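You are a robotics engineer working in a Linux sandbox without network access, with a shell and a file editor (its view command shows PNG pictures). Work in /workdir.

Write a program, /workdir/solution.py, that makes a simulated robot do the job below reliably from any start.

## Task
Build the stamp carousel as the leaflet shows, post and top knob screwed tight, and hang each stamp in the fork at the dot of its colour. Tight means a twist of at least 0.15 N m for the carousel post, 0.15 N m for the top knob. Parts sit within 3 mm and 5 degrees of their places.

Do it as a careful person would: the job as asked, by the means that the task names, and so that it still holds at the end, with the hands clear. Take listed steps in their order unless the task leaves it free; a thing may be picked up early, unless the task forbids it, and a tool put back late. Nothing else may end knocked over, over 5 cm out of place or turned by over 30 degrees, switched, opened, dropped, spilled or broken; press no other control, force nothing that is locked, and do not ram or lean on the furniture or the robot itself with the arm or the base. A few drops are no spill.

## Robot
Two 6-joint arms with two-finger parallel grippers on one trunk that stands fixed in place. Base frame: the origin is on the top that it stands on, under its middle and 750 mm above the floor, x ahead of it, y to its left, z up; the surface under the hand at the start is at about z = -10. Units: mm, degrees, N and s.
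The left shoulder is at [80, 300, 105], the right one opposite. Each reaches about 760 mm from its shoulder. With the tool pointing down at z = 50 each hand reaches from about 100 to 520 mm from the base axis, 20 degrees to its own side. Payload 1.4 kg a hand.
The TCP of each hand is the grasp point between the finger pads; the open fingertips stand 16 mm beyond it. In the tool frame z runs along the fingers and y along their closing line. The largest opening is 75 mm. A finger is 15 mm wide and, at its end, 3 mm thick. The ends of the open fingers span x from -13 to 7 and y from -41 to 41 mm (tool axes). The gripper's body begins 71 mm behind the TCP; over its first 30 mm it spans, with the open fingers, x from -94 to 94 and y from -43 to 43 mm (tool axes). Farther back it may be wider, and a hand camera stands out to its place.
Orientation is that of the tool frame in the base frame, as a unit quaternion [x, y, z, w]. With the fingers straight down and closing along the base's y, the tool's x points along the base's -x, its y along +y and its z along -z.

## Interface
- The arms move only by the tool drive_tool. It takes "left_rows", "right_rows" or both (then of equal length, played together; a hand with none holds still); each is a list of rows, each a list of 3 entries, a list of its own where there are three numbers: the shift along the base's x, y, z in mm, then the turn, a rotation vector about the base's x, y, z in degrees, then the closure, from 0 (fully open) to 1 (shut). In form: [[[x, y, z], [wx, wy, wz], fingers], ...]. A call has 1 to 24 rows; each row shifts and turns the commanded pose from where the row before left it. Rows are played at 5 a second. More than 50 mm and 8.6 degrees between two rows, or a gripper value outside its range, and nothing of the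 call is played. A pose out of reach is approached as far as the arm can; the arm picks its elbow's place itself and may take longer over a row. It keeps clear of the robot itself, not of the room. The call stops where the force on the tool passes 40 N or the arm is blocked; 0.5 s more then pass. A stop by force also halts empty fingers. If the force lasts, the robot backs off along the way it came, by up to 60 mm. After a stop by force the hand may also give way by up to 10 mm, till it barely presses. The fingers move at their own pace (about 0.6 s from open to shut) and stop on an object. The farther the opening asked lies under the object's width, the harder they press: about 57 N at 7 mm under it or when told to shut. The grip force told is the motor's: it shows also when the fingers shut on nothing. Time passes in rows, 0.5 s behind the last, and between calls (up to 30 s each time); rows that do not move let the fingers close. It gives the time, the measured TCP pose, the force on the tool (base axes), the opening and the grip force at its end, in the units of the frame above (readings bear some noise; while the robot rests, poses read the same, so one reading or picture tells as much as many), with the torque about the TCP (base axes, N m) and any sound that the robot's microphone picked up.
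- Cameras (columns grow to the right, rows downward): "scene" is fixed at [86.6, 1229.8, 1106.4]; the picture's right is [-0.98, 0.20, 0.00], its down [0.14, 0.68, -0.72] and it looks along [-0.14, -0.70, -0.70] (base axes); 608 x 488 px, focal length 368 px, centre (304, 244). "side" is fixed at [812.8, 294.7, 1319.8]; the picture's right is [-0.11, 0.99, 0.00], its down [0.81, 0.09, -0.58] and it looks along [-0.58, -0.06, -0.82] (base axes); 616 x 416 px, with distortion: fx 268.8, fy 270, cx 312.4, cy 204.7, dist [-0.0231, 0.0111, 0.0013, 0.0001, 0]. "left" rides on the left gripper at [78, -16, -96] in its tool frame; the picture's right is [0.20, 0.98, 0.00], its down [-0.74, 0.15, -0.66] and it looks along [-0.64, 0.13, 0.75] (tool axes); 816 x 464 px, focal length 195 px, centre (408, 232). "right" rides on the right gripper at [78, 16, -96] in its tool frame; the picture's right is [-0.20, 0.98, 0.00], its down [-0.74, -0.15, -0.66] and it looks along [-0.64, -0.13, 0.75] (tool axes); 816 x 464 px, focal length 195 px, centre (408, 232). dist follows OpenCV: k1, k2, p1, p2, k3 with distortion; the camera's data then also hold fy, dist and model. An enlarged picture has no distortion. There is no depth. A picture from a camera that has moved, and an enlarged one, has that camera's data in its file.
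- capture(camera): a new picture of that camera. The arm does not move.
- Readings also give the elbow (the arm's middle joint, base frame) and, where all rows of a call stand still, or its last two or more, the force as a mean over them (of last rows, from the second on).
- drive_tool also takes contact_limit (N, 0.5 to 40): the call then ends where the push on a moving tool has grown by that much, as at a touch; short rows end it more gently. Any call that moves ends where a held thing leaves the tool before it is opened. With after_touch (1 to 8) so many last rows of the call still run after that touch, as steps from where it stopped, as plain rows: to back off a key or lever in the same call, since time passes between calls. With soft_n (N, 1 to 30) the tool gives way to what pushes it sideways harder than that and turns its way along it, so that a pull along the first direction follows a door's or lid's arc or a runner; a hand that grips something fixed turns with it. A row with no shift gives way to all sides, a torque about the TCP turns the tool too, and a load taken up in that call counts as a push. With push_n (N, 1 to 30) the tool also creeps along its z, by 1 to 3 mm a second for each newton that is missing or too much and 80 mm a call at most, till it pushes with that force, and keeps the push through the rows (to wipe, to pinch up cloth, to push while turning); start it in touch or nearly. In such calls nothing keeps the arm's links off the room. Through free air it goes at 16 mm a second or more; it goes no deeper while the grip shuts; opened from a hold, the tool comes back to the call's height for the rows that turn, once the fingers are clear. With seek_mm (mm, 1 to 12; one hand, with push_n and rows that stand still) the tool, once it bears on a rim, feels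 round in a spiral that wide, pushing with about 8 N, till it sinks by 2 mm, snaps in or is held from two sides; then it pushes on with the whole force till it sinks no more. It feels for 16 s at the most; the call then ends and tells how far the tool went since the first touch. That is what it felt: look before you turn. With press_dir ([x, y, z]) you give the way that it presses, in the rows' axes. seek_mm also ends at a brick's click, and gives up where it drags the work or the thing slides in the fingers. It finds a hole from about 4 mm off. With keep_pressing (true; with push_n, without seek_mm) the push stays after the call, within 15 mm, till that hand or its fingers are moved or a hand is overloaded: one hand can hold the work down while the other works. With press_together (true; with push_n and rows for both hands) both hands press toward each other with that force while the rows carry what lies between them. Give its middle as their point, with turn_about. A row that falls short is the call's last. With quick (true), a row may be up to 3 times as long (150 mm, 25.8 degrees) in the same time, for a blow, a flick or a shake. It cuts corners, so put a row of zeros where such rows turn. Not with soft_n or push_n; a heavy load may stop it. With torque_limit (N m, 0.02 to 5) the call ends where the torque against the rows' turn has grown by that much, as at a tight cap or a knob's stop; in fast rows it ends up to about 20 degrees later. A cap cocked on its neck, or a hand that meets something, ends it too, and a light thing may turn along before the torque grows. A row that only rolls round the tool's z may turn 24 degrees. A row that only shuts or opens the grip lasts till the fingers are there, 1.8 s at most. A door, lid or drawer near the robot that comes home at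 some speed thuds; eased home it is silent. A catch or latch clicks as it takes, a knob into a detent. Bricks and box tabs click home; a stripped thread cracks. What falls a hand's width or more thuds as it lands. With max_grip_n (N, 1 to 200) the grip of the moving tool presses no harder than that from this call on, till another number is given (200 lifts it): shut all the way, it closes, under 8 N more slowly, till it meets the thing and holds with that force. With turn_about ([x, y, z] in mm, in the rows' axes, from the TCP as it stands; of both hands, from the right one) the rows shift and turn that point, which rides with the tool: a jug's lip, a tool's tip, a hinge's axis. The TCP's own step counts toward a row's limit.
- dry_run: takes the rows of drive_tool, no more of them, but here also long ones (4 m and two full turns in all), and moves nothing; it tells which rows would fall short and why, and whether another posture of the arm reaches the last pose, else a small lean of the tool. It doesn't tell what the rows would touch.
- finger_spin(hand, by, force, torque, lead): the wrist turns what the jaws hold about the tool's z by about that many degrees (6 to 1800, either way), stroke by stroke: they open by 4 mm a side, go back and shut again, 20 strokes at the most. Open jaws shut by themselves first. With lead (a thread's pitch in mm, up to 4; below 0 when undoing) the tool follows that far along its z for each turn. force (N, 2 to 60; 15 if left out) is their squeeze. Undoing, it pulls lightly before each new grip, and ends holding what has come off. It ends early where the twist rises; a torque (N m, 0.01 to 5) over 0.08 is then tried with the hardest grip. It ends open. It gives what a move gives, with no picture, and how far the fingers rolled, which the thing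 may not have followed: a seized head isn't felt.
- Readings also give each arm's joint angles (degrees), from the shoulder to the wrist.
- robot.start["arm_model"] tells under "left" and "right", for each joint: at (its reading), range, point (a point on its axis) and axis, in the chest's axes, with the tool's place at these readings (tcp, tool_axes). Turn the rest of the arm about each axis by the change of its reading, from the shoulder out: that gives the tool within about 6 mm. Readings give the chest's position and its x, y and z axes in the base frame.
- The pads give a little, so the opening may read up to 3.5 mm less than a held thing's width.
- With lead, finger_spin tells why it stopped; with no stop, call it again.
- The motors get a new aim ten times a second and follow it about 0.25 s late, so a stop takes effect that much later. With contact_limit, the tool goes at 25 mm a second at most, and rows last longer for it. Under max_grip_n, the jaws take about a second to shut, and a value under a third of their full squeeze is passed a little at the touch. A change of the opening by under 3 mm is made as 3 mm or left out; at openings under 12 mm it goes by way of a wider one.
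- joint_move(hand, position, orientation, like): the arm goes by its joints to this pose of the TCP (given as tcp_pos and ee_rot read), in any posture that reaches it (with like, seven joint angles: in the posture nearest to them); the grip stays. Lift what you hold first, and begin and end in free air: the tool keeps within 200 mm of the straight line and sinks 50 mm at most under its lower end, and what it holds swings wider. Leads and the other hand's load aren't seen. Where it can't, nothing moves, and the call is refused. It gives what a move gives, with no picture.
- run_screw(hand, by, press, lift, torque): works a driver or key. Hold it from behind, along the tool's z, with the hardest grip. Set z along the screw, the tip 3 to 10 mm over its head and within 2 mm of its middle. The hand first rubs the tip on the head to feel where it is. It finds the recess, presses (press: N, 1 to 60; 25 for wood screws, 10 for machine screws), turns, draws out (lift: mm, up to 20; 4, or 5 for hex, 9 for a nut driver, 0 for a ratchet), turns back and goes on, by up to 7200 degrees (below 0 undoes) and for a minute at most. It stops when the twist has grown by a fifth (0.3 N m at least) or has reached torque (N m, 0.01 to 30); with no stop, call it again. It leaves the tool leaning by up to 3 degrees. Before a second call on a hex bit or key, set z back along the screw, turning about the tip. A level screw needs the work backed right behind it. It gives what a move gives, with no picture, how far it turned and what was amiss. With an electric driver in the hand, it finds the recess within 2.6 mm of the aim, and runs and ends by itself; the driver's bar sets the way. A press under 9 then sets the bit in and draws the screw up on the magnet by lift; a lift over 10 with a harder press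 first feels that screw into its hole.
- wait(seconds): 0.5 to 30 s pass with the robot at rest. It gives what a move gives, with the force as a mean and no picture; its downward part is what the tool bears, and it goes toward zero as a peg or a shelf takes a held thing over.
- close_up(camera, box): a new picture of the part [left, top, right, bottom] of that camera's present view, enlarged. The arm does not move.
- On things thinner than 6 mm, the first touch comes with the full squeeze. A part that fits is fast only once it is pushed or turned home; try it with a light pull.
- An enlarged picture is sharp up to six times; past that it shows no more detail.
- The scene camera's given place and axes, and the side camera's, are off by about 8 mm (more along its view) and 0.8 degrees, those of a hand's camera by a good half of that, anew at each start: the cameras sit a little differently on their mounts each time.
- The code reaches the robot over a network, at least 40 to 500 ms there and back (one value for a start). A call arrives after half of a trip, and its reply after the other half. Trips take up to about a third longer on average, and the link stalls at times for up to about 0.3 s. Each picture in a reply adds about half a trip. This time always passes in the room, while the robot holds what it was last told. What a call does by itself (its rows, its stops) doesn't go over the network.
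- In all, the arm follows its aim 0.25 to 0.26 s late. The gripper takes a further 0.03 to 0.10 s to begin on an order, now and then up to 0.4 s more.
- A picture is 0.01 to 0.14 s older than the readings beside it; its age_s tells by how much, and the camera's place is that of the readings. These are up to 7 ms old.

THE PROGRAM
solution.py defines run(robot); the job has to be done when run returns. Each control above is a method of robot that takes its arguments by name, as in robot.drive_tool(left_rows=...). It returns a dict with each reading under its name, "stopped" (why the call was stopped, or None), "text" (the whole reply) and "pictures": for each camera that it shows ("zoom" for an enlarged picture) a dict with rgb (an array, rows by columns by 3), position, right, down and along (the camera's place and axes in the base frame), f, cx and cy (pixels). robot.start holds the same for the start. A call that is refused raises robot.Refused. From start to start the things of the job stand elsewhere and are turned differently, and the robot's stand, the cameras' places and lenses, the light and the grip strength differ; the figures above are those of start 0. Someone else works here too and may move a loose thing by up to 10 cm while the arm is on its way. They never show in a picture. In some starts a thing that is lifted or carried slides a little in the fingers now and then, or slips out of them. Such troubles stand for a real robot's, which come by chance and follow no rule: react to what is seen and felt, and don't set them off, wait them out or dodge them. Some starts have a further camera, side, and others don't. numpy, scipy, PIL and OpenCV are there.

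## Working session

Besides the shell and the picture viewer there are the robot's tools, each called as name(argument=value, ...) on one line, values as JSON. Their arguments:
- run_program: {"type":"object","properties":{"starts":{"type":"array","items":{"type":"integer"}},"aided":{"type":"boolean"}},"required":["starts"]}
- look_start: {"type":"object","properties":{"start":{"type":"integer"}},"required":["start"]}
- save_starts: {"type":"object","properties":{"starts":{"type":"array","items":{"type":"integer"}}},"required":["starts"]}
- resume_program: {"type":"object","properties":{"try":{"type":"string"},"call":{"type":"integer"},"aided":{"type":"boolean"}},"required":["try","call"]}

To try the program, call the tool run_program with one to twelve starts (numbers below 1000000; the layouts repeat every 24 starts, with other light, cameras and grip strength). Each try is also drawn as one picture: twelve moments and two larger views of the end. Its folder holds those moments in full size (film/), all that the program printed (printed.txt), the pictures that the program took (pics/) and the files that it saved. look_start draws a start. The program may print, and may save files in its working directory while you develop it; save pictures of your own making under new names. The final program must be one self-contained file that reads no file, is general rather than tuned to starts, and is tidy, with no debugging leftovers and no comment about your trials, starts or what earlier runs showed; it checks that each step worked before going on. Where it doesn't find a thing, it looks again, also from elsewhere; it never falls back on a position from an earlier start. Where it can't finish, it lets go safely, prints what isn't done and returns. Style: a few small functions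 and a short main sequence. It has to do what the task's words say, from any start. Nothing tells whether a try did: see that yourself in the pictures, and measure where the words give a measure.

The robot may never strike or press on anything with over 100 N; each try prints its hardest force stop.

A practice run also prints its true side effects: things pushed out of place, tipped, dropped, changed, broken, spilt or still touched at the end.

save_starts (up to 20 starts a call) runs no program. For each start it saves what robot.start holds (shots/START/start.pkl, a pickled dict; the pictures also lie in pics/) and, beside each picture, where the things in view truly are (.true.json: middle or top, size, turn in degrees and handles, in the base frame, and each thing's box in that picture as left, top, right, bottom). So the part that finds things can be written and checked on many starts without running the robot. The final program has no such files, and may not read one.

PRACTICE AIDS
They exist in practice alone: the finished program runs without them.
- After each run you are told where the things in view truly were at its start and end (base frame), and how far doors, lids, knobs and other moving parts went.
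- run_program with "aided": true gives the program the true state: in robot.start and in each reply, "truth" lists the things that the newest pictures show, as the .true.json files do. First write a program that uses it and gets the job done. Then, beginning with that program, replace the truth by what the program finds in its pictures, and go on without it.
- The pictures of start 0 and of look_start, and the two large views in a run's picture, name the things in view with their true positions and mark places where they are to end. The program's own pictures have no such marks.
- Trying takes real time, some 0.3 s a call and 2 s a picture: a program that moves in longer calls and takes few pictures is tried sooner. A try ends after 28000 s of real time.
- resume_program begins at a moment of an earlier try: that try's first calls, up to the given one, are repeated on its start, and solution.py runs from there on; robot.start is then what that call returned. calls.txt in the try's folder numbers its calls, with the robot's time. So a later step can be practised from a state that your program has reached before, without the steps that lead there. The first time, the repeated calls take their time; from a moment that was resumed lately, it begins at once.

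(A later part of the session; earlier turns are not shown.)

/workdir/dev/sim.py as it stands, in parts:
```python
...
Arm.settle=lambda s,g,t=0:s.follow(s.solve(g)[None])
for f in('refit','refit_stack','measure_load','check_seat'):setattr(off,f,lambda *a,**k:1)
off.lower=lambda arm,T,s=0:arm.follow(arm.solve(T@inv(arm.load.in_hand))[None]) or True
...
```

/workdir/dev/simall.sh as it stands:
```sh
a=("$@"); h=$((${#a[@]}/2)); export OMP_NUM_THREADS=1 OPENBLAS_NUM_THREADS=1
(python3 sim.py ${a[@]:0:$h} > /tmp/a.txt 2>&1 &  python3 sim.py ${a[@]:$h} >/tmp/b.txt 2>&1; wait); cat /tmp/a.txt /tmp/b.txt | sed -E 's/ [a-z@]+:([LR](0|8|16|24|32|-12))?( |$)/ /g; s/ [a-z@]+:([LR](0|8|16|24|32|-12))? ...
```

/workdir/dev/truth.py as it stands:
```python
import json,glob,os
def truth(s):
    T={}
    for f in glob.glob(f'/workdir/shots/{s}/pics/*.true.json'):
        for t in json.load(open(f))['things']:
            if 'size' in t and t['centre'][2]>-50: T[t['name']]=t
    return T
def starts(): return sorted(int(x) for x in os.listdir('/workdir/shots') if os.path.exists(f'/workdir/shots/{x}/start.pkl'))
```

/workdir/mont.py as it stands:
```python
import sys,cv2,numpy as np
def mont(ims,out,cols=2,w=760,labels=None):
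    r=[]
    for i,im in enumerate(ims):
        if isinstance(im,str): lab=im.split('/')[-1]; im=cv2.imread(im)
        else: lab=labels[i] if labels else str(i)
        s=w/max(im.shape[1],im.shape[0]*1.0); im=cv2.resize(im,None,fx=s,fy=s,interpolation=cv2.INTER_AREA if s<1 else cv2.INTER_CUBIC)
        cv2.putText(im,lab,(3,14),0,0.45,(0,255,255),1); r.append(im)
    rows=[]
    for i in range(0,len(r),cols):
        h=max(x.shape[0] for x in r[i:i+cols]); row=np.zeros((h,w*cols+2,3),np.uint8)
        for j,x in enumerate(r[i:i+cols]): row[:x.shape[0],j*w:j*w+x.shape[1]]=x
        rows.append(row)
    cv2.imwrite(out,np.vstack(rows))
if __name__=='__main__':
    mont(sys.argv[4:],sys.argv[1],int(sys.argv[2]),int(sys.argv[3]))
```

```bash
cd /workdir; cat src/60_skills.py src/40_plan.py
```

```text
# ---------------------------------------------------------------- handling

CARRYING_GRIP = 40
SHUT = 1


def close_view(arm, part):
    return View(arm, part.middle, max(2 * part.radius, part.height) + 28)


def spins(part, angles):
    return turned(EZ, [0] if type(part) is Part else angles)


def refit(cell, arm, part):
    """Looks closely at a resting part and corrects its pose."""
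    view, others, ghost = close_view(arm, part), cell.bodies(part), copy.copy(part)
    stages = [([part.T], 8), (part.T @ spins(part, np.arange(-18, 19, 6)), 16)]
    if track(ghost, view, stages, (5, 5, 2, 3, 3, 8), others) < .38:
        raise Trouble(f"the {part.name} is not where it was")
    if isinstance(part, Stamp) and label_vote(view, ghost, ghost.T) < -.2:
        raise Trouble(f"the {part.name} faces the other way")
    part.T = ghost.T
    if lean(part.T) < min(4, 150 / part.radius):
        part.T = aligned(part.T)
        fit(part, [view], (3, 3, 1, .3, .3, 4), others, 1)


def refit_stack(cell, arm):
    """Corrects the pose of what is built so far. The wheel may have spun, or tipped toward its stamps."""
    stand, wheel = Group(cell.stack(Part)), cell.wheel
    if wheel.mounted:
        group, view = Group(cell.stack(Wheel, Stamp)), View(arm, wheel.middle, 200)
        tilt, others = 3 if isinstance(cell.handled, Stamp) else .25, cell.loose() + cell.stack(Part)
        stages = [([wheel.T], 3), (np.vstack(tipped(aligned(wheel.T), tilt)[:, None] @ spins(wheel, [-3, 0, 3])), 4),
                  (wheel.T @ spins(wheel, np.arange(-15, 16, 3)), 10)]
    else:
        group, view = stand, View(arm, cell.stack(Part)[:2][-1].middle, 140)
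        tilt, others, stages = .25, cell.loose(), [([stand.T], 8), ([stand.T], 16)]
    before = group.T
    if track(group, view, stages, (4, 4, 2, tilt, tilt, 3 if wheel.mounted else .01), others) < .35:
        group.T = before
        raise Trouble("the carousel is not where it was")
    if wheel.mounted:
        stand.T = pose(wheel.T[:3, 3] - before[:3, 3]) @ stand.T


def measure_load(cell, arm):
    """Looks at how the held part sits in the fingers, where it may have slid, swung or spun.

    A stamp's spin shows only in its block, and is left alone while the wheel hides that."""
    part, view = arm.load, close_view(arm, arm.load)
    block = apply(part.T, grid(range(-18, 19, 6), (-8, 0, 8), (5, 17)))
    spin = .3 if isinstance(part, Stamp) and cell.wheel.hides(block, view.eye).mean() > .45 else 6
    swings = view.tool @ turned(EY, np.arange(-16, 17, 4), 10 * EZ) @ pose(-10 * EZ) @ part.in_hand
    spun = spins(part, spin * np.linspace(-2, 2, 7))
    stages = [([part.T], 1.5), ([part.T], 8), (part.T @ spun, 8), (np.vstack(swings[:, None] @ spun), 8)]
    pads = view.tool @ turned(EX, 90)
    share = track(part, view, stages, (2, 2, .5, spin / 3, spin, 5), cell.stack(Wheel, Stamp), pads, (-1, 0, 1))
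    if share < .34 or not arm.pinches(part):
        raise Trouble(f"the {part.name} has slipped")
    part.in_hand = inv(view.tool) @ part.T


def reach_for(cell, arm, part, hold):
    """Brings the open fingers round a part. Gives the hold, which does not follow the roll of a lying part."""
    cell.handled, arm.opening, expected = part, part.width + 16, part.T
    travel(cell, arm, arm.solve(part.T @ backed(hold, part)))
    if part.mounted:
        refit_stack(cell, arm)
    else:
        refit(cell, arm, part)
    if lean(part.T) > 60:
        hold = turned(EZ, bearing((inv(part.T) @ expected)[:3, 0])) @ hold
    arm.settle(part.T @ backed(hold, part), 2.5)
    arm.line(lifted(part.T @ hold, 4), .2)
    arm.settle(part.T @ hold, 2.2)
    return hold


def pinch(arm, part, force):
    arm.grip(0, force)
    if not arm.pinches(part):
        raise Trouble(f"missed the {part.name}")


def clasp(cell, arm, part, hold):
    hold = reach_for(cell, arm, part, hold)
    offset = apply(inv(part.T @ hold), arm.tool[:3, 3])
    pinch(arm, part, CARRYING_GRIP)
    arm.load, part.in_hand, part.mounted = part, inv(hold @ pose(offset * (1, 0, 1))), False


def pick(cell, arm, part, hold):
    clasp(cell, arm, part, hold)
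    arm.line(lifting(arm.tool)[-1])
    measure_load(cell, arm)


def hover(arm, T, tolerance=2):
    """Brings the held part to a nearby pose."""
    arm.settle(T @ inv(arm.load.in_hand), tolerance)


def touch_down(arm, goal):
    """Eases the tool down toward a pose till it bears on something. Gives the height that is left."""
    before, left = np.inf, arm.tool[2, 3] - goal[2, 3]
    while -4 < left < before - 3:
        arm.rock(lifted(goal, left - 7))
        before, left = left, arm.tool[2, 3] - goal[2, 3]
    return left


def lower(arm, T, margin=2.7):
    """Lowers the held part, hopping round in a spiral while it is caught. Tells whether it rests at the pose."""
    goal = T @ inv(arm.load.in_hand)
    left = touch_down(arm, goal)
    for hop in range(1, 14):
        if left < margin:
            break
        aside = pose(hop ** .5 * heading(137.5 * hop)) @ goal
        arm.rock(lifted(aside, left + 2))
        left = touch_down(arm, aside)
    return -1.5 * margin < left < margin


def release(arm, part):
    arm.load = None
    arm.grip(part.width + 12)
    arm.haven = part.T @ backed(inv(part.T) @ arm.tool, part)
    arm.line(arm.haven)


def put_down(cell, arm, T):
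    part = arm.load
    travel(cell, arm, arm.solve(lifting(T)[-1] @ inv(part.in_hand)))
    with suppress(Trouble):
        measure_load(cell, arm)
    hover(arm, lifted(T, 7), 3)
    lower(arm, T)
    part.T = T
    release(arm, part)
    refit(cell, arm, part)


def leave_load(cell, arm):
    """Puts the held part down on a free spot, standing or lying as it is held, and as level as the arm allows."""
    part, lying = arm.load, lean(arm.load.T) > 45
    spots = islice(free_spots(cell, part, max(part.radius, lying * part.height / 2)), 20)
    swings = turned(arm.tool[:3, 1], [0, -10, 10, -20, 20]) @ (part.T if lying else aligned(part.T))
    for T, spot in product(swings, spots):
        poses = laid(part, T, spot @ turned(EZ, TURNS))
        q = arm.solve(np.array(lifting(poses)) @ inv(part.in_hand))
        room = np.minimum(arm.slack(q), clearance(cell, arm, q, part.width + 12, cell.bodies(part))).min(0)
        if room.max() > 3:
            return put_down(cell, arm, poses[np.where(room > 3, norm(q[0] - arm.q), np.inf).argmin()])
    raise Trouble(f"no place to leave the {part.name}")


def aside_options(cell, part, leaving):
    """Poses on free spots, standing or lying, with the costs of taking a part there and on to the grasps of leaving."""
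    taking, lying = grasp_costs(cell, part, lifting(part.T)), lean(part.T) > 60
    attitudes = [part.T, turned(EX, 106)] if lean(part.T) > 130 else [part.T]
    spots = free_spots(cell, part, max(part.radius, lying * part.height / 2))
    for rank, spot in enumerate(islice(spots, 12 if taking.min() < np.inf else 0)):
        upright = grasp_costs(cell, part, lifting(spot))
        onward = pairings(upright, upright if leaving is None else leaving).min((1, 2, 3), keepdims=True).clip(max=99)
        onward = onward[-np.arange(len(TURNS))] if isinstance(part, Stamp) and leaving is not None else onward.min()
        yield pairings(taking, upright) + onward + rank / 2, spot
        for attitude in attitudes if lying and rank < 4 else []:
            for T in laid(part, attitude, spot @ turned(EZ, TURNS[::3])):
                there = grasp_costs(cell, part, lifting(T))
                rest = min((pairings(there, upright) + onward).min(), 110 + lean(T)) + rank / 2
                yield pairings(taking, there)[:1 if isinstance(part, Stamp) else None] + rest, T


def drag_options(cell, shape, lump):
    """Short ways from the ends and the middle of a shape toward the open, with the costs of moving it along them.

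    What is pinched is raised over the boards' edges; what is pushed has to keep off them."""
    ground, pushed = apply(shape.T, shape.outline)[:, 2].min(), lump.radius == SHUT
    spine = apply(shape.T, np.outer(np.linspace(.05, 1, 7), shape.height * EZ)) * (1, 1, 0) + ground * EZ
    for start, step in product(spine[1::2], 25 * heading(TURNS[::2])):
        places = start + np.outer(range(4), step + EZ)
        kerbs = [board.beside(places) for board in cell.boards if pushed and ground < BOARD / 2]
        room = np.min([open_room(cell, places, lump), -cell.desk.beside(places) - 60, *kerbs], 0)
        if room.min() < min(room[0], shape.height / 2):
            continue
        swept = open_room(cell, np.linspace(spine, spine + 3 * step, 7), lump)
        snags = np.mean(swept.min(0) < np.minimum(swept[0] - 1, shape.radius))
        stretch = min(abs(norm(places[-1] - arm.mount[:3, 3]) - 350) for arm in cell.arms if arm.ready)
        rims = np.array([board.beside(spine + 3 * step) for board in cell.boards])
        if pushed:
            places -= step
        else:
            places = places[[0, 0, 1, 2, 3, 3]] + np.outer([0, 1, 1, 1, 1, 0], (BOARD + 3) * EZ)
            places[-1, 2] = 3 + BOARD * (rims.min() < shape.radius)
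        behind = max(0, 150 - places[-1, 0])
        awkward = 300 * snags + stretch / 8 + behind - min(room[-1], 90) - min(abs(rims).min(), shape.radius)
        yield grasp_costs(cell, lump, pose(places), shape)[None] + awkward, pose(places)


def drag_out(cell, part):
    """Moves a part that cannot be grasped as it rests: drags it by any hold, or else pushes it with shut fingers."""
    shape = copy.copy(part)
    part.lose()
    for radius in (14, 22, 31, SHUT):
        lump = Part(part.name, [(radius, 0), (radius, 20)], pinch=9)
        with suppress(NoWay):
            way, arm, tilt, turn = cheapest(cell, *drag_options(cell, shape, lump))
            hold, arm.opening = grasp(lump, tilt, turn), lump.width + 12
            travel(cell, arm, arm.solve(way[0] @ backed(hold, lump)))
            with suppress(Trouble):
                expected = shape.middle
                refit(cell, arm, shape)
                way = pose(shape.middle - expected) @ way
            arm.settle(way[0] @ hold, 2.5)
            arm.grip(0, 15)
            arm.through(way[1:] @ hold, .15)
            lump.T, part.lost_at = way[-1], way[-1, :3, 3]
            return release(arm, lump)


def set_aside(cell, part, leaving=None):
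    """Stands a part on a free spot, fit for the grasps of leaving; or at least lays it there more handily."""
    try:
        T, arm, tilt, turn = cheapest(cell, *aside_options(cell, part, leaving))
    except NoWay:
        if part is not cell.wheel:
            drag_out(cell, part)
        raise
    pick(cell, arm, part, grasp(part, tilt, turn))
    put_down(cell, arm, T)


def clear_round(cell, point, radius, *staying):
    for part in cell.loose():
        if part not in staying and norm((part.middle - point)[:2]) < radius + part.radius:
            set_aside(cell, part)


def sight_stack(cell, arm, tool):
    """Looks at the stack from the very pose that the hand will have when its load hides it."""
    travel(cell, arm, arm.solve(tool))
    arm.settle(tool, 4)
    refit_stack(cell, arm)


def poor_sight(part):
    """Costs of the tilts at which the camera sees a small part end on, or the fork for a stamp edge on."""
    end_on = 25 * (abs(TILTS + 40) < 20) * (part.name not in ("post", "wheel"))
    return (end_on + 2 * (TILTS - 28).clip(0) * isinstance(part, Stamp))[:, None]


def fetch(cell, part, way):
    """Carries a part to the far end of its way, changing grasp or arm if it must. Gives the arm and the spin."""
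    for relays in range(4):
        leaving = grasp_costs(cell, part, way) + poor_sight(part)
        if np.isinf(leaving.min()):
            break
        costs = pairings(grasp_costs(cell, part, lifting(part.T)), leaving)[:1 if isinstance(part, Stamp) else None]
        if costs.min() < leaving.min() + 20 * (1 + relays):
            spin, arm, tilt, turn = cheapest(cell, (costs, np.eye(4)))
            if part is cell.wheel:
                sight_stack(cell, arm, way[-1] @ spin @ grasp(part, tilt, turn))
            pick(cell, arm, part, grasp(part, tilt, turn))
            travel(cell, arm, arm.solve(way[-1] @ spin @ inv(part.in_hand)))
            return arm, spin
        set_aside(cell, part, leaving)
    raise Trouble(f"no way to bring the {part.name} to its place")


# ---------------------------------------------------------------- planning

TILTS = np.array([-90, -70, -55, -40, -25, -12, 0, 8, 16, 24, 32, 40, 48, 55, 62, 70, 80, 90, 105, 120,
                  132, 140, 148, 165, 180])
TURNS = np.arange(0, 360, 15)
LINK_BALLS = [(1, (0, 0, 150), 40), (1, (0, 0, 205), 40), (2, (0, 0, 0), 52), (2, (60, 0, 55), 42),
              (2, (120, 0, 60), 38), (2, (180, 0, 60), 38), (3, (0, 0, 0), 45), (3, (60, 0, 35), 45),
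              (3, (74, 0, 68), 40), (4, (0, 0, 0), 42), (5, (45, 0, 0), 40), (6, (45, 0, -118), 20)]


class Cell:
    """The robot's arms and what is known of the things round them."""

    def __init__(self, robot):
        commands = {}
        self.arms = [Arm(robot, "left", commands), Arm(robot, "right", commands)]
        self.parts, self.handled, self.upset = make_parts(), None, False
        self.foot, self.wheel = self.parts["foot"], self.parts["wheel"]
        self.desk, self.boards, self.pegs, self.walls = Board(4000, 4000, np.eye(4)), [], [], []
        self.fixtures = [pillar([(60, 0), (60, 100)], np.eye(4)),
                         pillar([(34, 0), (34, 150), (50, 150), (50, 800)], turned(EY, -18, 85 * EZ))]
        for T in pose([(60, 300, 0), (60, -300, 0)]):
            self.fixtures += [Box((-48, -120, 0), (48, 120, 76), T),
                              pillar([(74, 0), (74, 152), (55, 152), (55, 175)], T)]

    def bodies(self, *without):
        placed = [part for part in self.parts.values() if part.T is not None and part not in without]
        return placed + self.fixtures + self.walls + self.boards + [self.desk]

    def stack(self, *kinds):
        return [part for part in self.parts.values() if part.mounted and type(part) in kinds]

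    def loose(self):
        return [part for part in self.parts.values() if not part.mounted and part.T is not None]

    def missing(self):
        return [part for part in self.parts.values() if part.T is None]

    def other(self, arm):
        return self.arms[arm is self.arms[0]]


def pillar(profile, T):
    body = Part("pillar", profile)
    body.T = T
    return body


def hand_balls(arm, gap):
    balls = [(*arm.camera[:3, 3] + (10, 0, -11), 23)]
    balls += [(x, y, -84, 18) for x in (-78, -44, -10) for y in (-36, 0, 36)]
    balls += [(x, side * (gap / 2 + 20), -70, 13) for x in (-85, -58, -30, -5) for side in (-1, 1)]
    for z in (14.5, 9, 2, -7, -18, -33, -52):
        back, front, thick = (np.interp(-z, -FINGER[:, 0], column) for column in FINGER.T[1:])
        balls += [(x, side * (gap + thick) / 2, z, thick / 2) for side in (-1, 1)
                  for x in np.linspace(back + .7 * thick, front - thick / 2, 4)]
    return np.array(balls)


def arm_balls(arm, q, gap=None, load=None):
    """Centres and radii of balls that fill the arm, for each row of angles; finer if given a gap."""
    frames = [arm.mount @ T for T in links(q)]
    centres = np.stack([frames[link][..., :3, :] @ (*at, 1) for link, at, _ in LINK_BALLS], -2)
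    radii = np.array([r for _, _, r in LINK_BALLS], float)
    balls = np.array([(-44, 0, -70, 80), (-10, 0, -15, 55)]) if gap is None else hand_balls(arm, gap)
    if load:
        balls = np.vstack([balls, np.insert(apply(load.in_hand, load.outline[::2]), 3, 1, 1)])
    carried = np.insert(balls[:, :3], 3, 1, 1) @ frames[6][..., :3, :].swapaxes(-1, -2)
    return np.concatenate([centres, carried], -2), np.r_[radii, balls[:, 3]]


def berthed(arm, margin):
    centres, radii = arm_balls(arm, arm.berth)
    return Balls(centres, np.maximum(radii, 45) + margin)


def clearance(cell, arm, q, gap, bodies, travelling=False):
    """The least distance, up to 25 mm, from the arm to the bodies and the other arm, for each row of angles."""
    centres, radii = arm_balls(arm, q, gap, travelling and arm.load)
    room, radii = np.full(centres.shape[:-1], 25.), np.broadcast_to(radii, centres.shape[:-1])
    for body in bodies + [berthed(cell.other(arm), 20)]:
        local = apply(inv(body.T), centres)
        near = norm(local - local.clip(*body.bounds)) < radii + 25
        if near.any():
            distance = body.distance(local[near]) - radii[near]
            room[near] = np.minimum(room[near], distance if travelling else body.leeway(distance, radii[near]))
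    return room.min(-1)


def detours(arm, goal):
    """The corners of paths to the goal angles that rise ever higher and draw in ever more."""
    lifts = grid((0, 10, 22, 45), (0, 15, 35)) @ [(0, 0, -1, 1, 0, 0), (0, -1, 1, 0, 0, 0)]
    for inward in (0, .5, 1):
        for first, second in sorted(product(lifts, lifts), key=lambda pair: np.abs(pair).sum()):
            up, over = within_limits(arm, [arm.q + first, goal + second])
            yield np.array([up, inward * arm.berth + (1 - inward) * (up + over) / 2, over])


def within_limits(arm, q):
    return np.clip(q, LOWEST, HIGHEST + arm.calibration[0].clip(max=0))


def clear_path(cell, arm, goal):
    """The shortest detour to the goal angles that keeps clear. Where none does, the best is bent till it does."""
    gap, bodies = max(arm.gap, arm.opening), cell.bodies(arm.load)
    first, last = np.minimum(clearance(cell, arm, np.array([arm.q, goal]), gap, bodies, True) - 2, 14)
    least, best_corners, best_path = np.inf, None, None
    bent = (within_limits(arm, best_corners + bend) for bend in np.random.normal(0, 8, (500, 3, 6)) if least > 6)
    for corners in chain(detours(arm, goal), bent):
        path = np.vstack([arm.q, corners, goal])
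        way = np.r_[0, np.cumsum(norm(np.diff(path, axis=0)) + 1e-6)]
        path = resampled(path, max(48, int(way[-1] / 3)), way)[1:]
        needed = np.interp(np.linspace(0, 1, len(path)), [0, .2, .8, 1], [first, 14, 14, last])
        lack = (needed - clearance(cell, arm, path, gap, bodies, True)).max()
        if lack <= 0:
            return path
        if lack < least - .5:
            least, best_corners, best_path = lack, corners, path
    if least > 10:
        raise NoWay("no free way for the arm")
    return best_path


def travel(cell, arm, goal):
    """Takes the arm to the goal angles, with the other arm out of the way."""
    other = cell.other(arm)
    if abs(other.q - other.berth).max() > 8 and goal is not arm.berth:
        travel(cell, other, other.berth)
    path = clear_path(cell, arm, goal)
    arm.bias, arm.haven = arm.bias / 2, None
    arm.follow(path, .8 if arm.load else 1.)
    arm.haven = arm.tool


def viewpoints(cell, place, front=0 * EX):
    """Brings an arm to look down at a place, from a new side each time; from its front rather, if it has one."""
    swing, slant, roll, skew = grid(TURNS[::2], (10, 25, 40, 55), TURNS[::3], (-70, -52, -35, 0, 35, 52, 70)).T
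    back = np.maximum(150, (165 - place[2]) / np.cos(np.radians(slant)))
    tools = turned(EZ, swing, place) @ turned(EY, 180 - slant) @ lifted(turned(EZ, roll), -back) @ turned(EX, skew)
    q = np.array([arm.solve(tools) for arm in cell.arms])
    eyes = np.array([(tools @ arm.camera)[:, :3, 3] for arm in cell.arms])
    sides, screens = unit(eyes - place), [body for body in cell.bodies() if not isinstance(body, Board)]
    costs = 8 * abs(sides[..., 2] - .76) - 50 * (sides @ front).clip(max=.62) + back / 150 + (skew / 45) ** 4
    for arm, angles, eye, cost in zip(cell.arms, q, eyes, costs):
        cost += norm(angles - arm.q) / 200 + norm(place - arm.mount[:3, 3]) / 100 + arm.aversion(angles)
        for near in place + 15 * heading(TURNS[::6]):
            cost += 2 * np.any([body.hides(eye, near) for body in screens], 0)
        cramped = clearance(cell, arm, angles, None, cell.bodies(), True) < 14
        cost[cramped | (arm.slack(angles) < 3) | (tools[:, 2, 2] > -.5) | (not arm.ready)] = np.inf
    for _ in range(min(12, np.isfinite(costs).sum())):
        best = np.unravel_index(costs.argmin(), costs.shape)
        with suppress(NoWay):
            travel(cell, cell.arms[best[0]], q[best])
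            yield cell.arms[best[0]]
        costs += 3 * (unit(sides[..., :2]) @ unit(sides[best][:2])) ** 2
        costs[best] = np.inf


def grasp(part, tilt, turn):
    """The tool's pose in a part's frame, tilted about the closing line and turned about the part's axis."""
    cos, sin = np.cos(np.radians(tilt)), abs(np.sin(np.radians(tilt)))
    overlap = 6 - 2 * sin ** 2
    height = part.pinch + overlap * cos - np.where(cos < 0, -.35, 1) * (6 - 5.7 * sin)
    return turned(EZ, turn) @ lifted(turned(EY, 180 - tilt), height) @ lifted(np.eye(4), overlap - 16)


def backed(hold, part):
    """A grasp drawn back till the fingers are clear of the part."""
    beyond = (part.height - part.pinch) * hold[..., 2, 2] ** 2 + 14 * hold[..., 2, 0] ** 2
    return hold @ lifted(np.eye(4), -22 - beyond)


def grasp_costs(cell, part, way, shape=None):
    """How awkward each arm, tilt and turn of the grasp is for a part that rests at way[0] and moves along way."""
    grasps, ghost = grasp(part, TILTS[:, None], TURNS), copy.copy(part)
    for top in cell.bodies():
        if isinstance(top, (Board, Leaflet)) or top is cell.foot:
            way = pose(top.T[:3, 2] * max(0, -top.room(apply(way[0], part.outline)).min())) @ way
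    tools = np.array([T @ grasps for T in way] + [way[0] @ backed(grasps, part)])
    costs, ghost.T = [], way[0]
    for arm in cell.arms:
        q = arm.solve(tools)
        spare, room = arm.slack(q).min(0), np.zeros(grasps.shape[:2])
        usable = (spare > 0) & (np.ptp(q[..., 5], axis=0) < 90) & (tools[0, ..., 2, 2] < -.3) & arm.ready
        if usable.any():
            opened = clearance(cell, arm, q[[0, -1]][:, usable], part.width + 12, cell.bodies(part) + [shape or ghost])
            holding = clearance(cell, arm, q[:-1, usable], part.width, cell.bodies(part))
            room[usable] = np.vstack([opened, holding]).min(0)
        strain = (TILTS[:, None] / 25) ** 2 + norm(q[0, ..., 4:] / (40, 120)) ** 2 + 8 * arm.aversion(q[0])
        costs.append(np.where(room > 1.5, strain + 25 / room.clip(1) + 12 / (spare.clip(0) + 1.5), np.inf))
    return np.array(costs)


def clockwise_room(usable):
    """For each grasp, the degrees that it can turn on clockwise."""
    ahead = np.cumprod([np.roll(usable, k, -1) for k in range(len(TURNS))], 0)
    return (ahead.sum(0) - 1) * TURNS[1]


def pairings(taking, leaving):
    """The costs of carrying a part, by the spin about its axis that it is left with, arm, tilt and turn."""
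    return np.array([taking + np.roll(leaving, -spin, -1) for spin in range(len(TURNS))])


def cheapest(cell, *options):
    """Of options, each the costs of pairings and a pose, the cheapest: its pose as spun, arm, tilt and turn."""
    options = [option for option in options if option[0].min() < np.inf]
    if not options:
        raise NoWay("no grasp within reach")
    costs, T = min(options, key=lambda option: option[0].min())
    spin, arm, tilt, turn = np.unravel_index(costs.argmin(), costs.shape)
    return T @ turned(EZ, TURNS[spin]), cell.arms[arm], TILTS[tilt], TURNS[turn]


def lifting(T):
    return [T, lifted(T, 28)]


def open_room(cell, places, part):
    """How far places on the desk are from all that stands or hangs near them, but for one part."""
    things = [body for body in cell.bodies(part) + cell.pegs if not isinstance(body, Board)]
    return np.min([body.room(places + z * EZ) for z in (5, 45, 80) for body in things], 0)


def free_spots(cell, part, radius):
    """Level places in the open, well apart from each other; the handiest for a part first."""
    places, foot = grid(np.arange(90, 600, 15), np.arange(-520, 560, 15), [0]), cell.foot.T[:3, 3]
    outside, *rims = (board.beside(places) for board in [cell.desk] + cell.boards)
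    places[:, 2] = BOARD * (np.min(rims, 0) < 0)
    room = open_room(cell, places, part)
    cramped = np.min([norm(places - foot)] + [norm((places - arm.mount[:3, 3])[:, :2]) for arm in cell.arms], 0) < 170
    costs = norm(places - foot) + norm(places - part.middle) / 2 - 3 * room.clip(max=radius + 60) + 300 * cramped
    costs[np.min([room - 16, *np.abs(rims) - 6, -outside - 70], 0) < radius] = np.inf
    while np.isfinite(costs.min()):
        place = places[costs.argmin()]
        costs[norm(places - place) < 55] = np.inf
        yield pose(place)


def laid(part, T, spot):
    """A part's pose when it is turned like T and rests with its middle over a spot."""
    lowest = apply(T, part.outline)[:, 2].min()
    return spot @ pose(-np.r_[apply(T, part.height / 2 * EZ)[:2], lowest]) @ T
```

```bash
cd /workdir; sed -i "s/for f in('refit','refit_stack','measure_load','check_seat')/for f in('refit','refit_stack','measure_load','check_seat','hangs_square')/" dev/sim.py; cp -r src src_bak53pre; cat dev/off.py | head -40; cat dev/rec.py; cd dev; time bash simall.sh 0 1 2 3 4 5 6 7 11 16 19 22 29 47
```

```text
import sys,glob,pickle,os,json,time
sys.path.insert(0,'/workdir');sys.path.insert(0,'/workdir/dev')
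for f in sorted(glob.glob('/workdir/src/*.py')): exec(compile(open(f).read(),f,'exec'))
from mont import mont
def wrap(angle): return (angle + 180) % 360 - 180
np.set_printoptions(precision=2,suppress=True,linewidth=220)
def oldlog(n): return pickle.load(open(sorted(glob.glob(f'/workdir/runs/{n}*'))[-1]+'/log.pkl','rb'))
class Fake:
    def __init__(s,l):
        n=l['cam'];s.l=l;s.start={n+'_tcp_pos':l['p'],n+'_ee_rot':Rotation.from_matrix(l['R']).as_quat(),n+'_finger_gap':l['gap']}
    def capture(s,camera): return {'pictures':{camera:s.l}}
def oldview(l): return View(Arm(Fake(l),l['cam'],{}))
def draw(v,bodies=(),others=(),mask=True,im=None,col=(0,255,0)):
    im=(255*(v.image[:,:,::-1]/255)**.75).astype(np.uint8).copy() if im is None else im
    if mask: im[cv2.morphologyEx(v.free,cv2.MORPH_GRADIENT,np.ones((2,2),np.uint8))>0]=(255,0,255)
    for b in bodies:
        for u in v.project(v.edges(b,[*bodies,*others])[0]): cv2.circle(im,tuple((u*16).astype(int)),14,col,-1,cv2.LINE_AA,4)
    return im
def records(run):
    d=sorted(glob.glob(f'/workdir/runs/{run}'))[-1];R=[]
    with open(d+'/rec.pkl','rb') as f:
        while 1:
            try:R.append(pickle.load(f))
            except EOFError:break
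    files=[f for f in sorted(glob.glob(d+'/pics/*.png'),key=lambda f:int(os.path.basename(f).split('_')[0]))]
    shots=[p for n,name,kw,r in R[1:] for p in r['pictures'].values()]
    for p,f in zip(shots,files[len(files)-len(shots):]):p['file']=f
    for k,p in R[0][3]['pictures'].items():p['file']=d+f'/pics/000_{k}.png'
    return R
def withrgb(r): return dict(r,pictures={k:dict(p,rgb=cv2.imread(p['file'])[:,:,::-1].copy()) for k,p in r['pictures'].items()})
def tp(r,n):return pose(r[n+'_tcp_pos'],Rotation.from_quat(r[n+'_ee_rot']).as_rotvec(degrees=True))
def cp(p):return pose(p['position'],Rotation.from_matrix(np.array([p['right'],p['down'],p['along']]).T).as_rotvec(degrees=True))
def truths(R):
    T={}
    for n,name,kw,r in R:
        for t in r.get('truth') or []:
            if 'centre' in t and t['centre'][2]>-50:T.setdefault(t['name'],t)
    return T
class Stills:
    """serves the recorded pictures of one standstill"""


# ================================================================ practice harness
import pickle as _pk, time as _time, traceback as _tb, os as _os
np.set_printoptions(precision=2, suppress=True, linewidth=250)
cv2.setNumThreads(1)
def wrap(angle): return (angle + 180) % 360 - 180
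def log(*a):
    with open('log.txt', 'a') as f: print(f'[{_R.n} {_R.clock:.0f}s cpu{_time.process_time():.0f}]', *a, file=f)
class Rec:
    def __init__(s, robot):
        s.robot, s.start, s.Refused, s.n, s.clock, s.truth = robot, robot.start, robot.Refused, 0, robot.start['clock'], {}
        s.keep('start', {}, s.start)
    def keep(s, name, kw, r):
        s.clock = r.get('clock', s.clock); s.last = r
        for t in r.get('truth') or []:
            if 'centre' in t and t['centre'][2] > -50: s.truth[t['name']] = t
        slim = dict(r); slim['pictures'] = {k: {a: b for a, b in p.items() if a != 'rgb'} for k, p in (r.get('pictures') or {}).items()}
        with open('rec.pkl', 'ab') as f: _pk.dump((s.n, name, kw, slim), f)
        extra = [l for l in r['text'].split('\n') if l and not l.startswith(('left_', 'right_', 'chest', 'head pan', 'clock', 'left joints allow', 'right joints allow'))]
        if extra and name not in ('capture', 'close_up', 'start'): log('TEXT', name, ' | '.join(extra)[:400])
    def __getattr__(s, name):
        def call(**kw):
            s.n += 1
            r = getattr(s.robot, name)(**kw); s.keep(name, kw, r); return r
        return call
def harness(main):
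    def run(robot):
        global _R
        _R = Rec(robot)
        try: main(_R)
        except Exception: log(_tb.format_exc()); print(_tb.format_exc()[-300:])
        log('END')
    return run
def draw(v, bodies=(), others=()):
    im = (255 * (v.image[:, :, ::-1] / 255) ** .75).astype(np.uint8).copy()
    im[cv2.morphologyEx(v.free, cv2.MORPH_GRADIENT, np.ones((2, 2), np.uint8)) > 0] = (255, 0, 255)
    for b in bodies:
        for u in v.project(v.edges(b, [*bodies, *others])[0]): cv2.circle(im, tuple((u * 16).astype(int)), 14, (0, 255, 0), -1, cv2.LINE_AA, 4)
    return im
The post is tightened with 0.40 N m.
The knob is tightened with 0.40 N m.
0  pos:(bluL0)(posL105)L-55L0 kno:L16L0 yel:(blaL8)L8 gre:(greL-90)(greL55)L8 12s
The post is tightened with 0.40 N m.
The knob is tightened with 0.40 N m.
1  pos:(bluR8)R-55R8 kno:R40R16 yel:(whiR8)R8 6s
The post is tightened with 0.40 N m.
The knob is tightened with 0.40 N m.
2  pos:(posL-70)R62R24 spa:R40 kno:R48R24 yel:(whiR8)R8 whi:(whiR0)R24 pur:(purR70)(purR48)R16 18s
The post is tightened with 0.40 N m.
The knob is tightened with 0.40 N m.
3  pos:L32L16 kno:L16L24 gre:(bluL8)L24 pur:(purL24)L16 5s
The post is tightened with 0.40 N m.
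The knob is tightened with 0.40 N m.
4  pos:(blaR8)R24R8 kno:R16R8 5s
The post is tightened with 0.40 N m.
The knob is tightened with 0.40 N m.
5  pos:(bluR8)(blaR8)R24R0 kno:R32R16 yel:(whiR8)R8 7s
The post is tightened with 0.40 N m.
The knob is tightened with 0.40 N m.
6  pos:L16R24 kno:L24R40 ora:(oraR0)L16 10s
The post is tightened with 0.40 N m.
The knob is tightened with 0.40 N m.
7  pos:L24L0 kno:L16L16 yel:(blaL8)L8 4s
The post is tightened with 0.40 N m.
The knob is tightened with 0.40 N m.
11  pos:(posL-90)L-55L8 kno:L16L24 gre:(bluL8)L16 6s
The post is tightened with 0.40 N m.
The knob is tightened with 0.40 N m.
16  pos:(blaL8)L24L8 kno:L16L24 4s
The post is tightened with 0.40 N m.
The knob is tightened with 0.40 N m.
19  pos:R16R0 kno:R48R0 yel:(bluR8)R0 ora:(oraR-70)(oraR48)R8 10s
The post is tightened with 0.40 N m.
The knob is tightened with 0.40 N m.
22  pos:(blaL8)L32L24 kno:L16L24 gre:(bluL8)(greL-55)L8 11s
The post is tightened with 0.40 N m.
The knob is tightened with 0.40 N m.
29  pos:(bluR8)(blaR8)R16R0 kno:R32R0 yel:(whiR8)(yelR-12)R8 14s
The post is tightened with 0.40 N m.
The knob is tightened with 0.40 N m.
47  pos:(blaR8)L24R8 spa:R40 kno:R16R16 ora:(oraR80)(oraR48)R16 12s
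real	1m4.307s
user	2m1.967s
sys	0m1.126s
```

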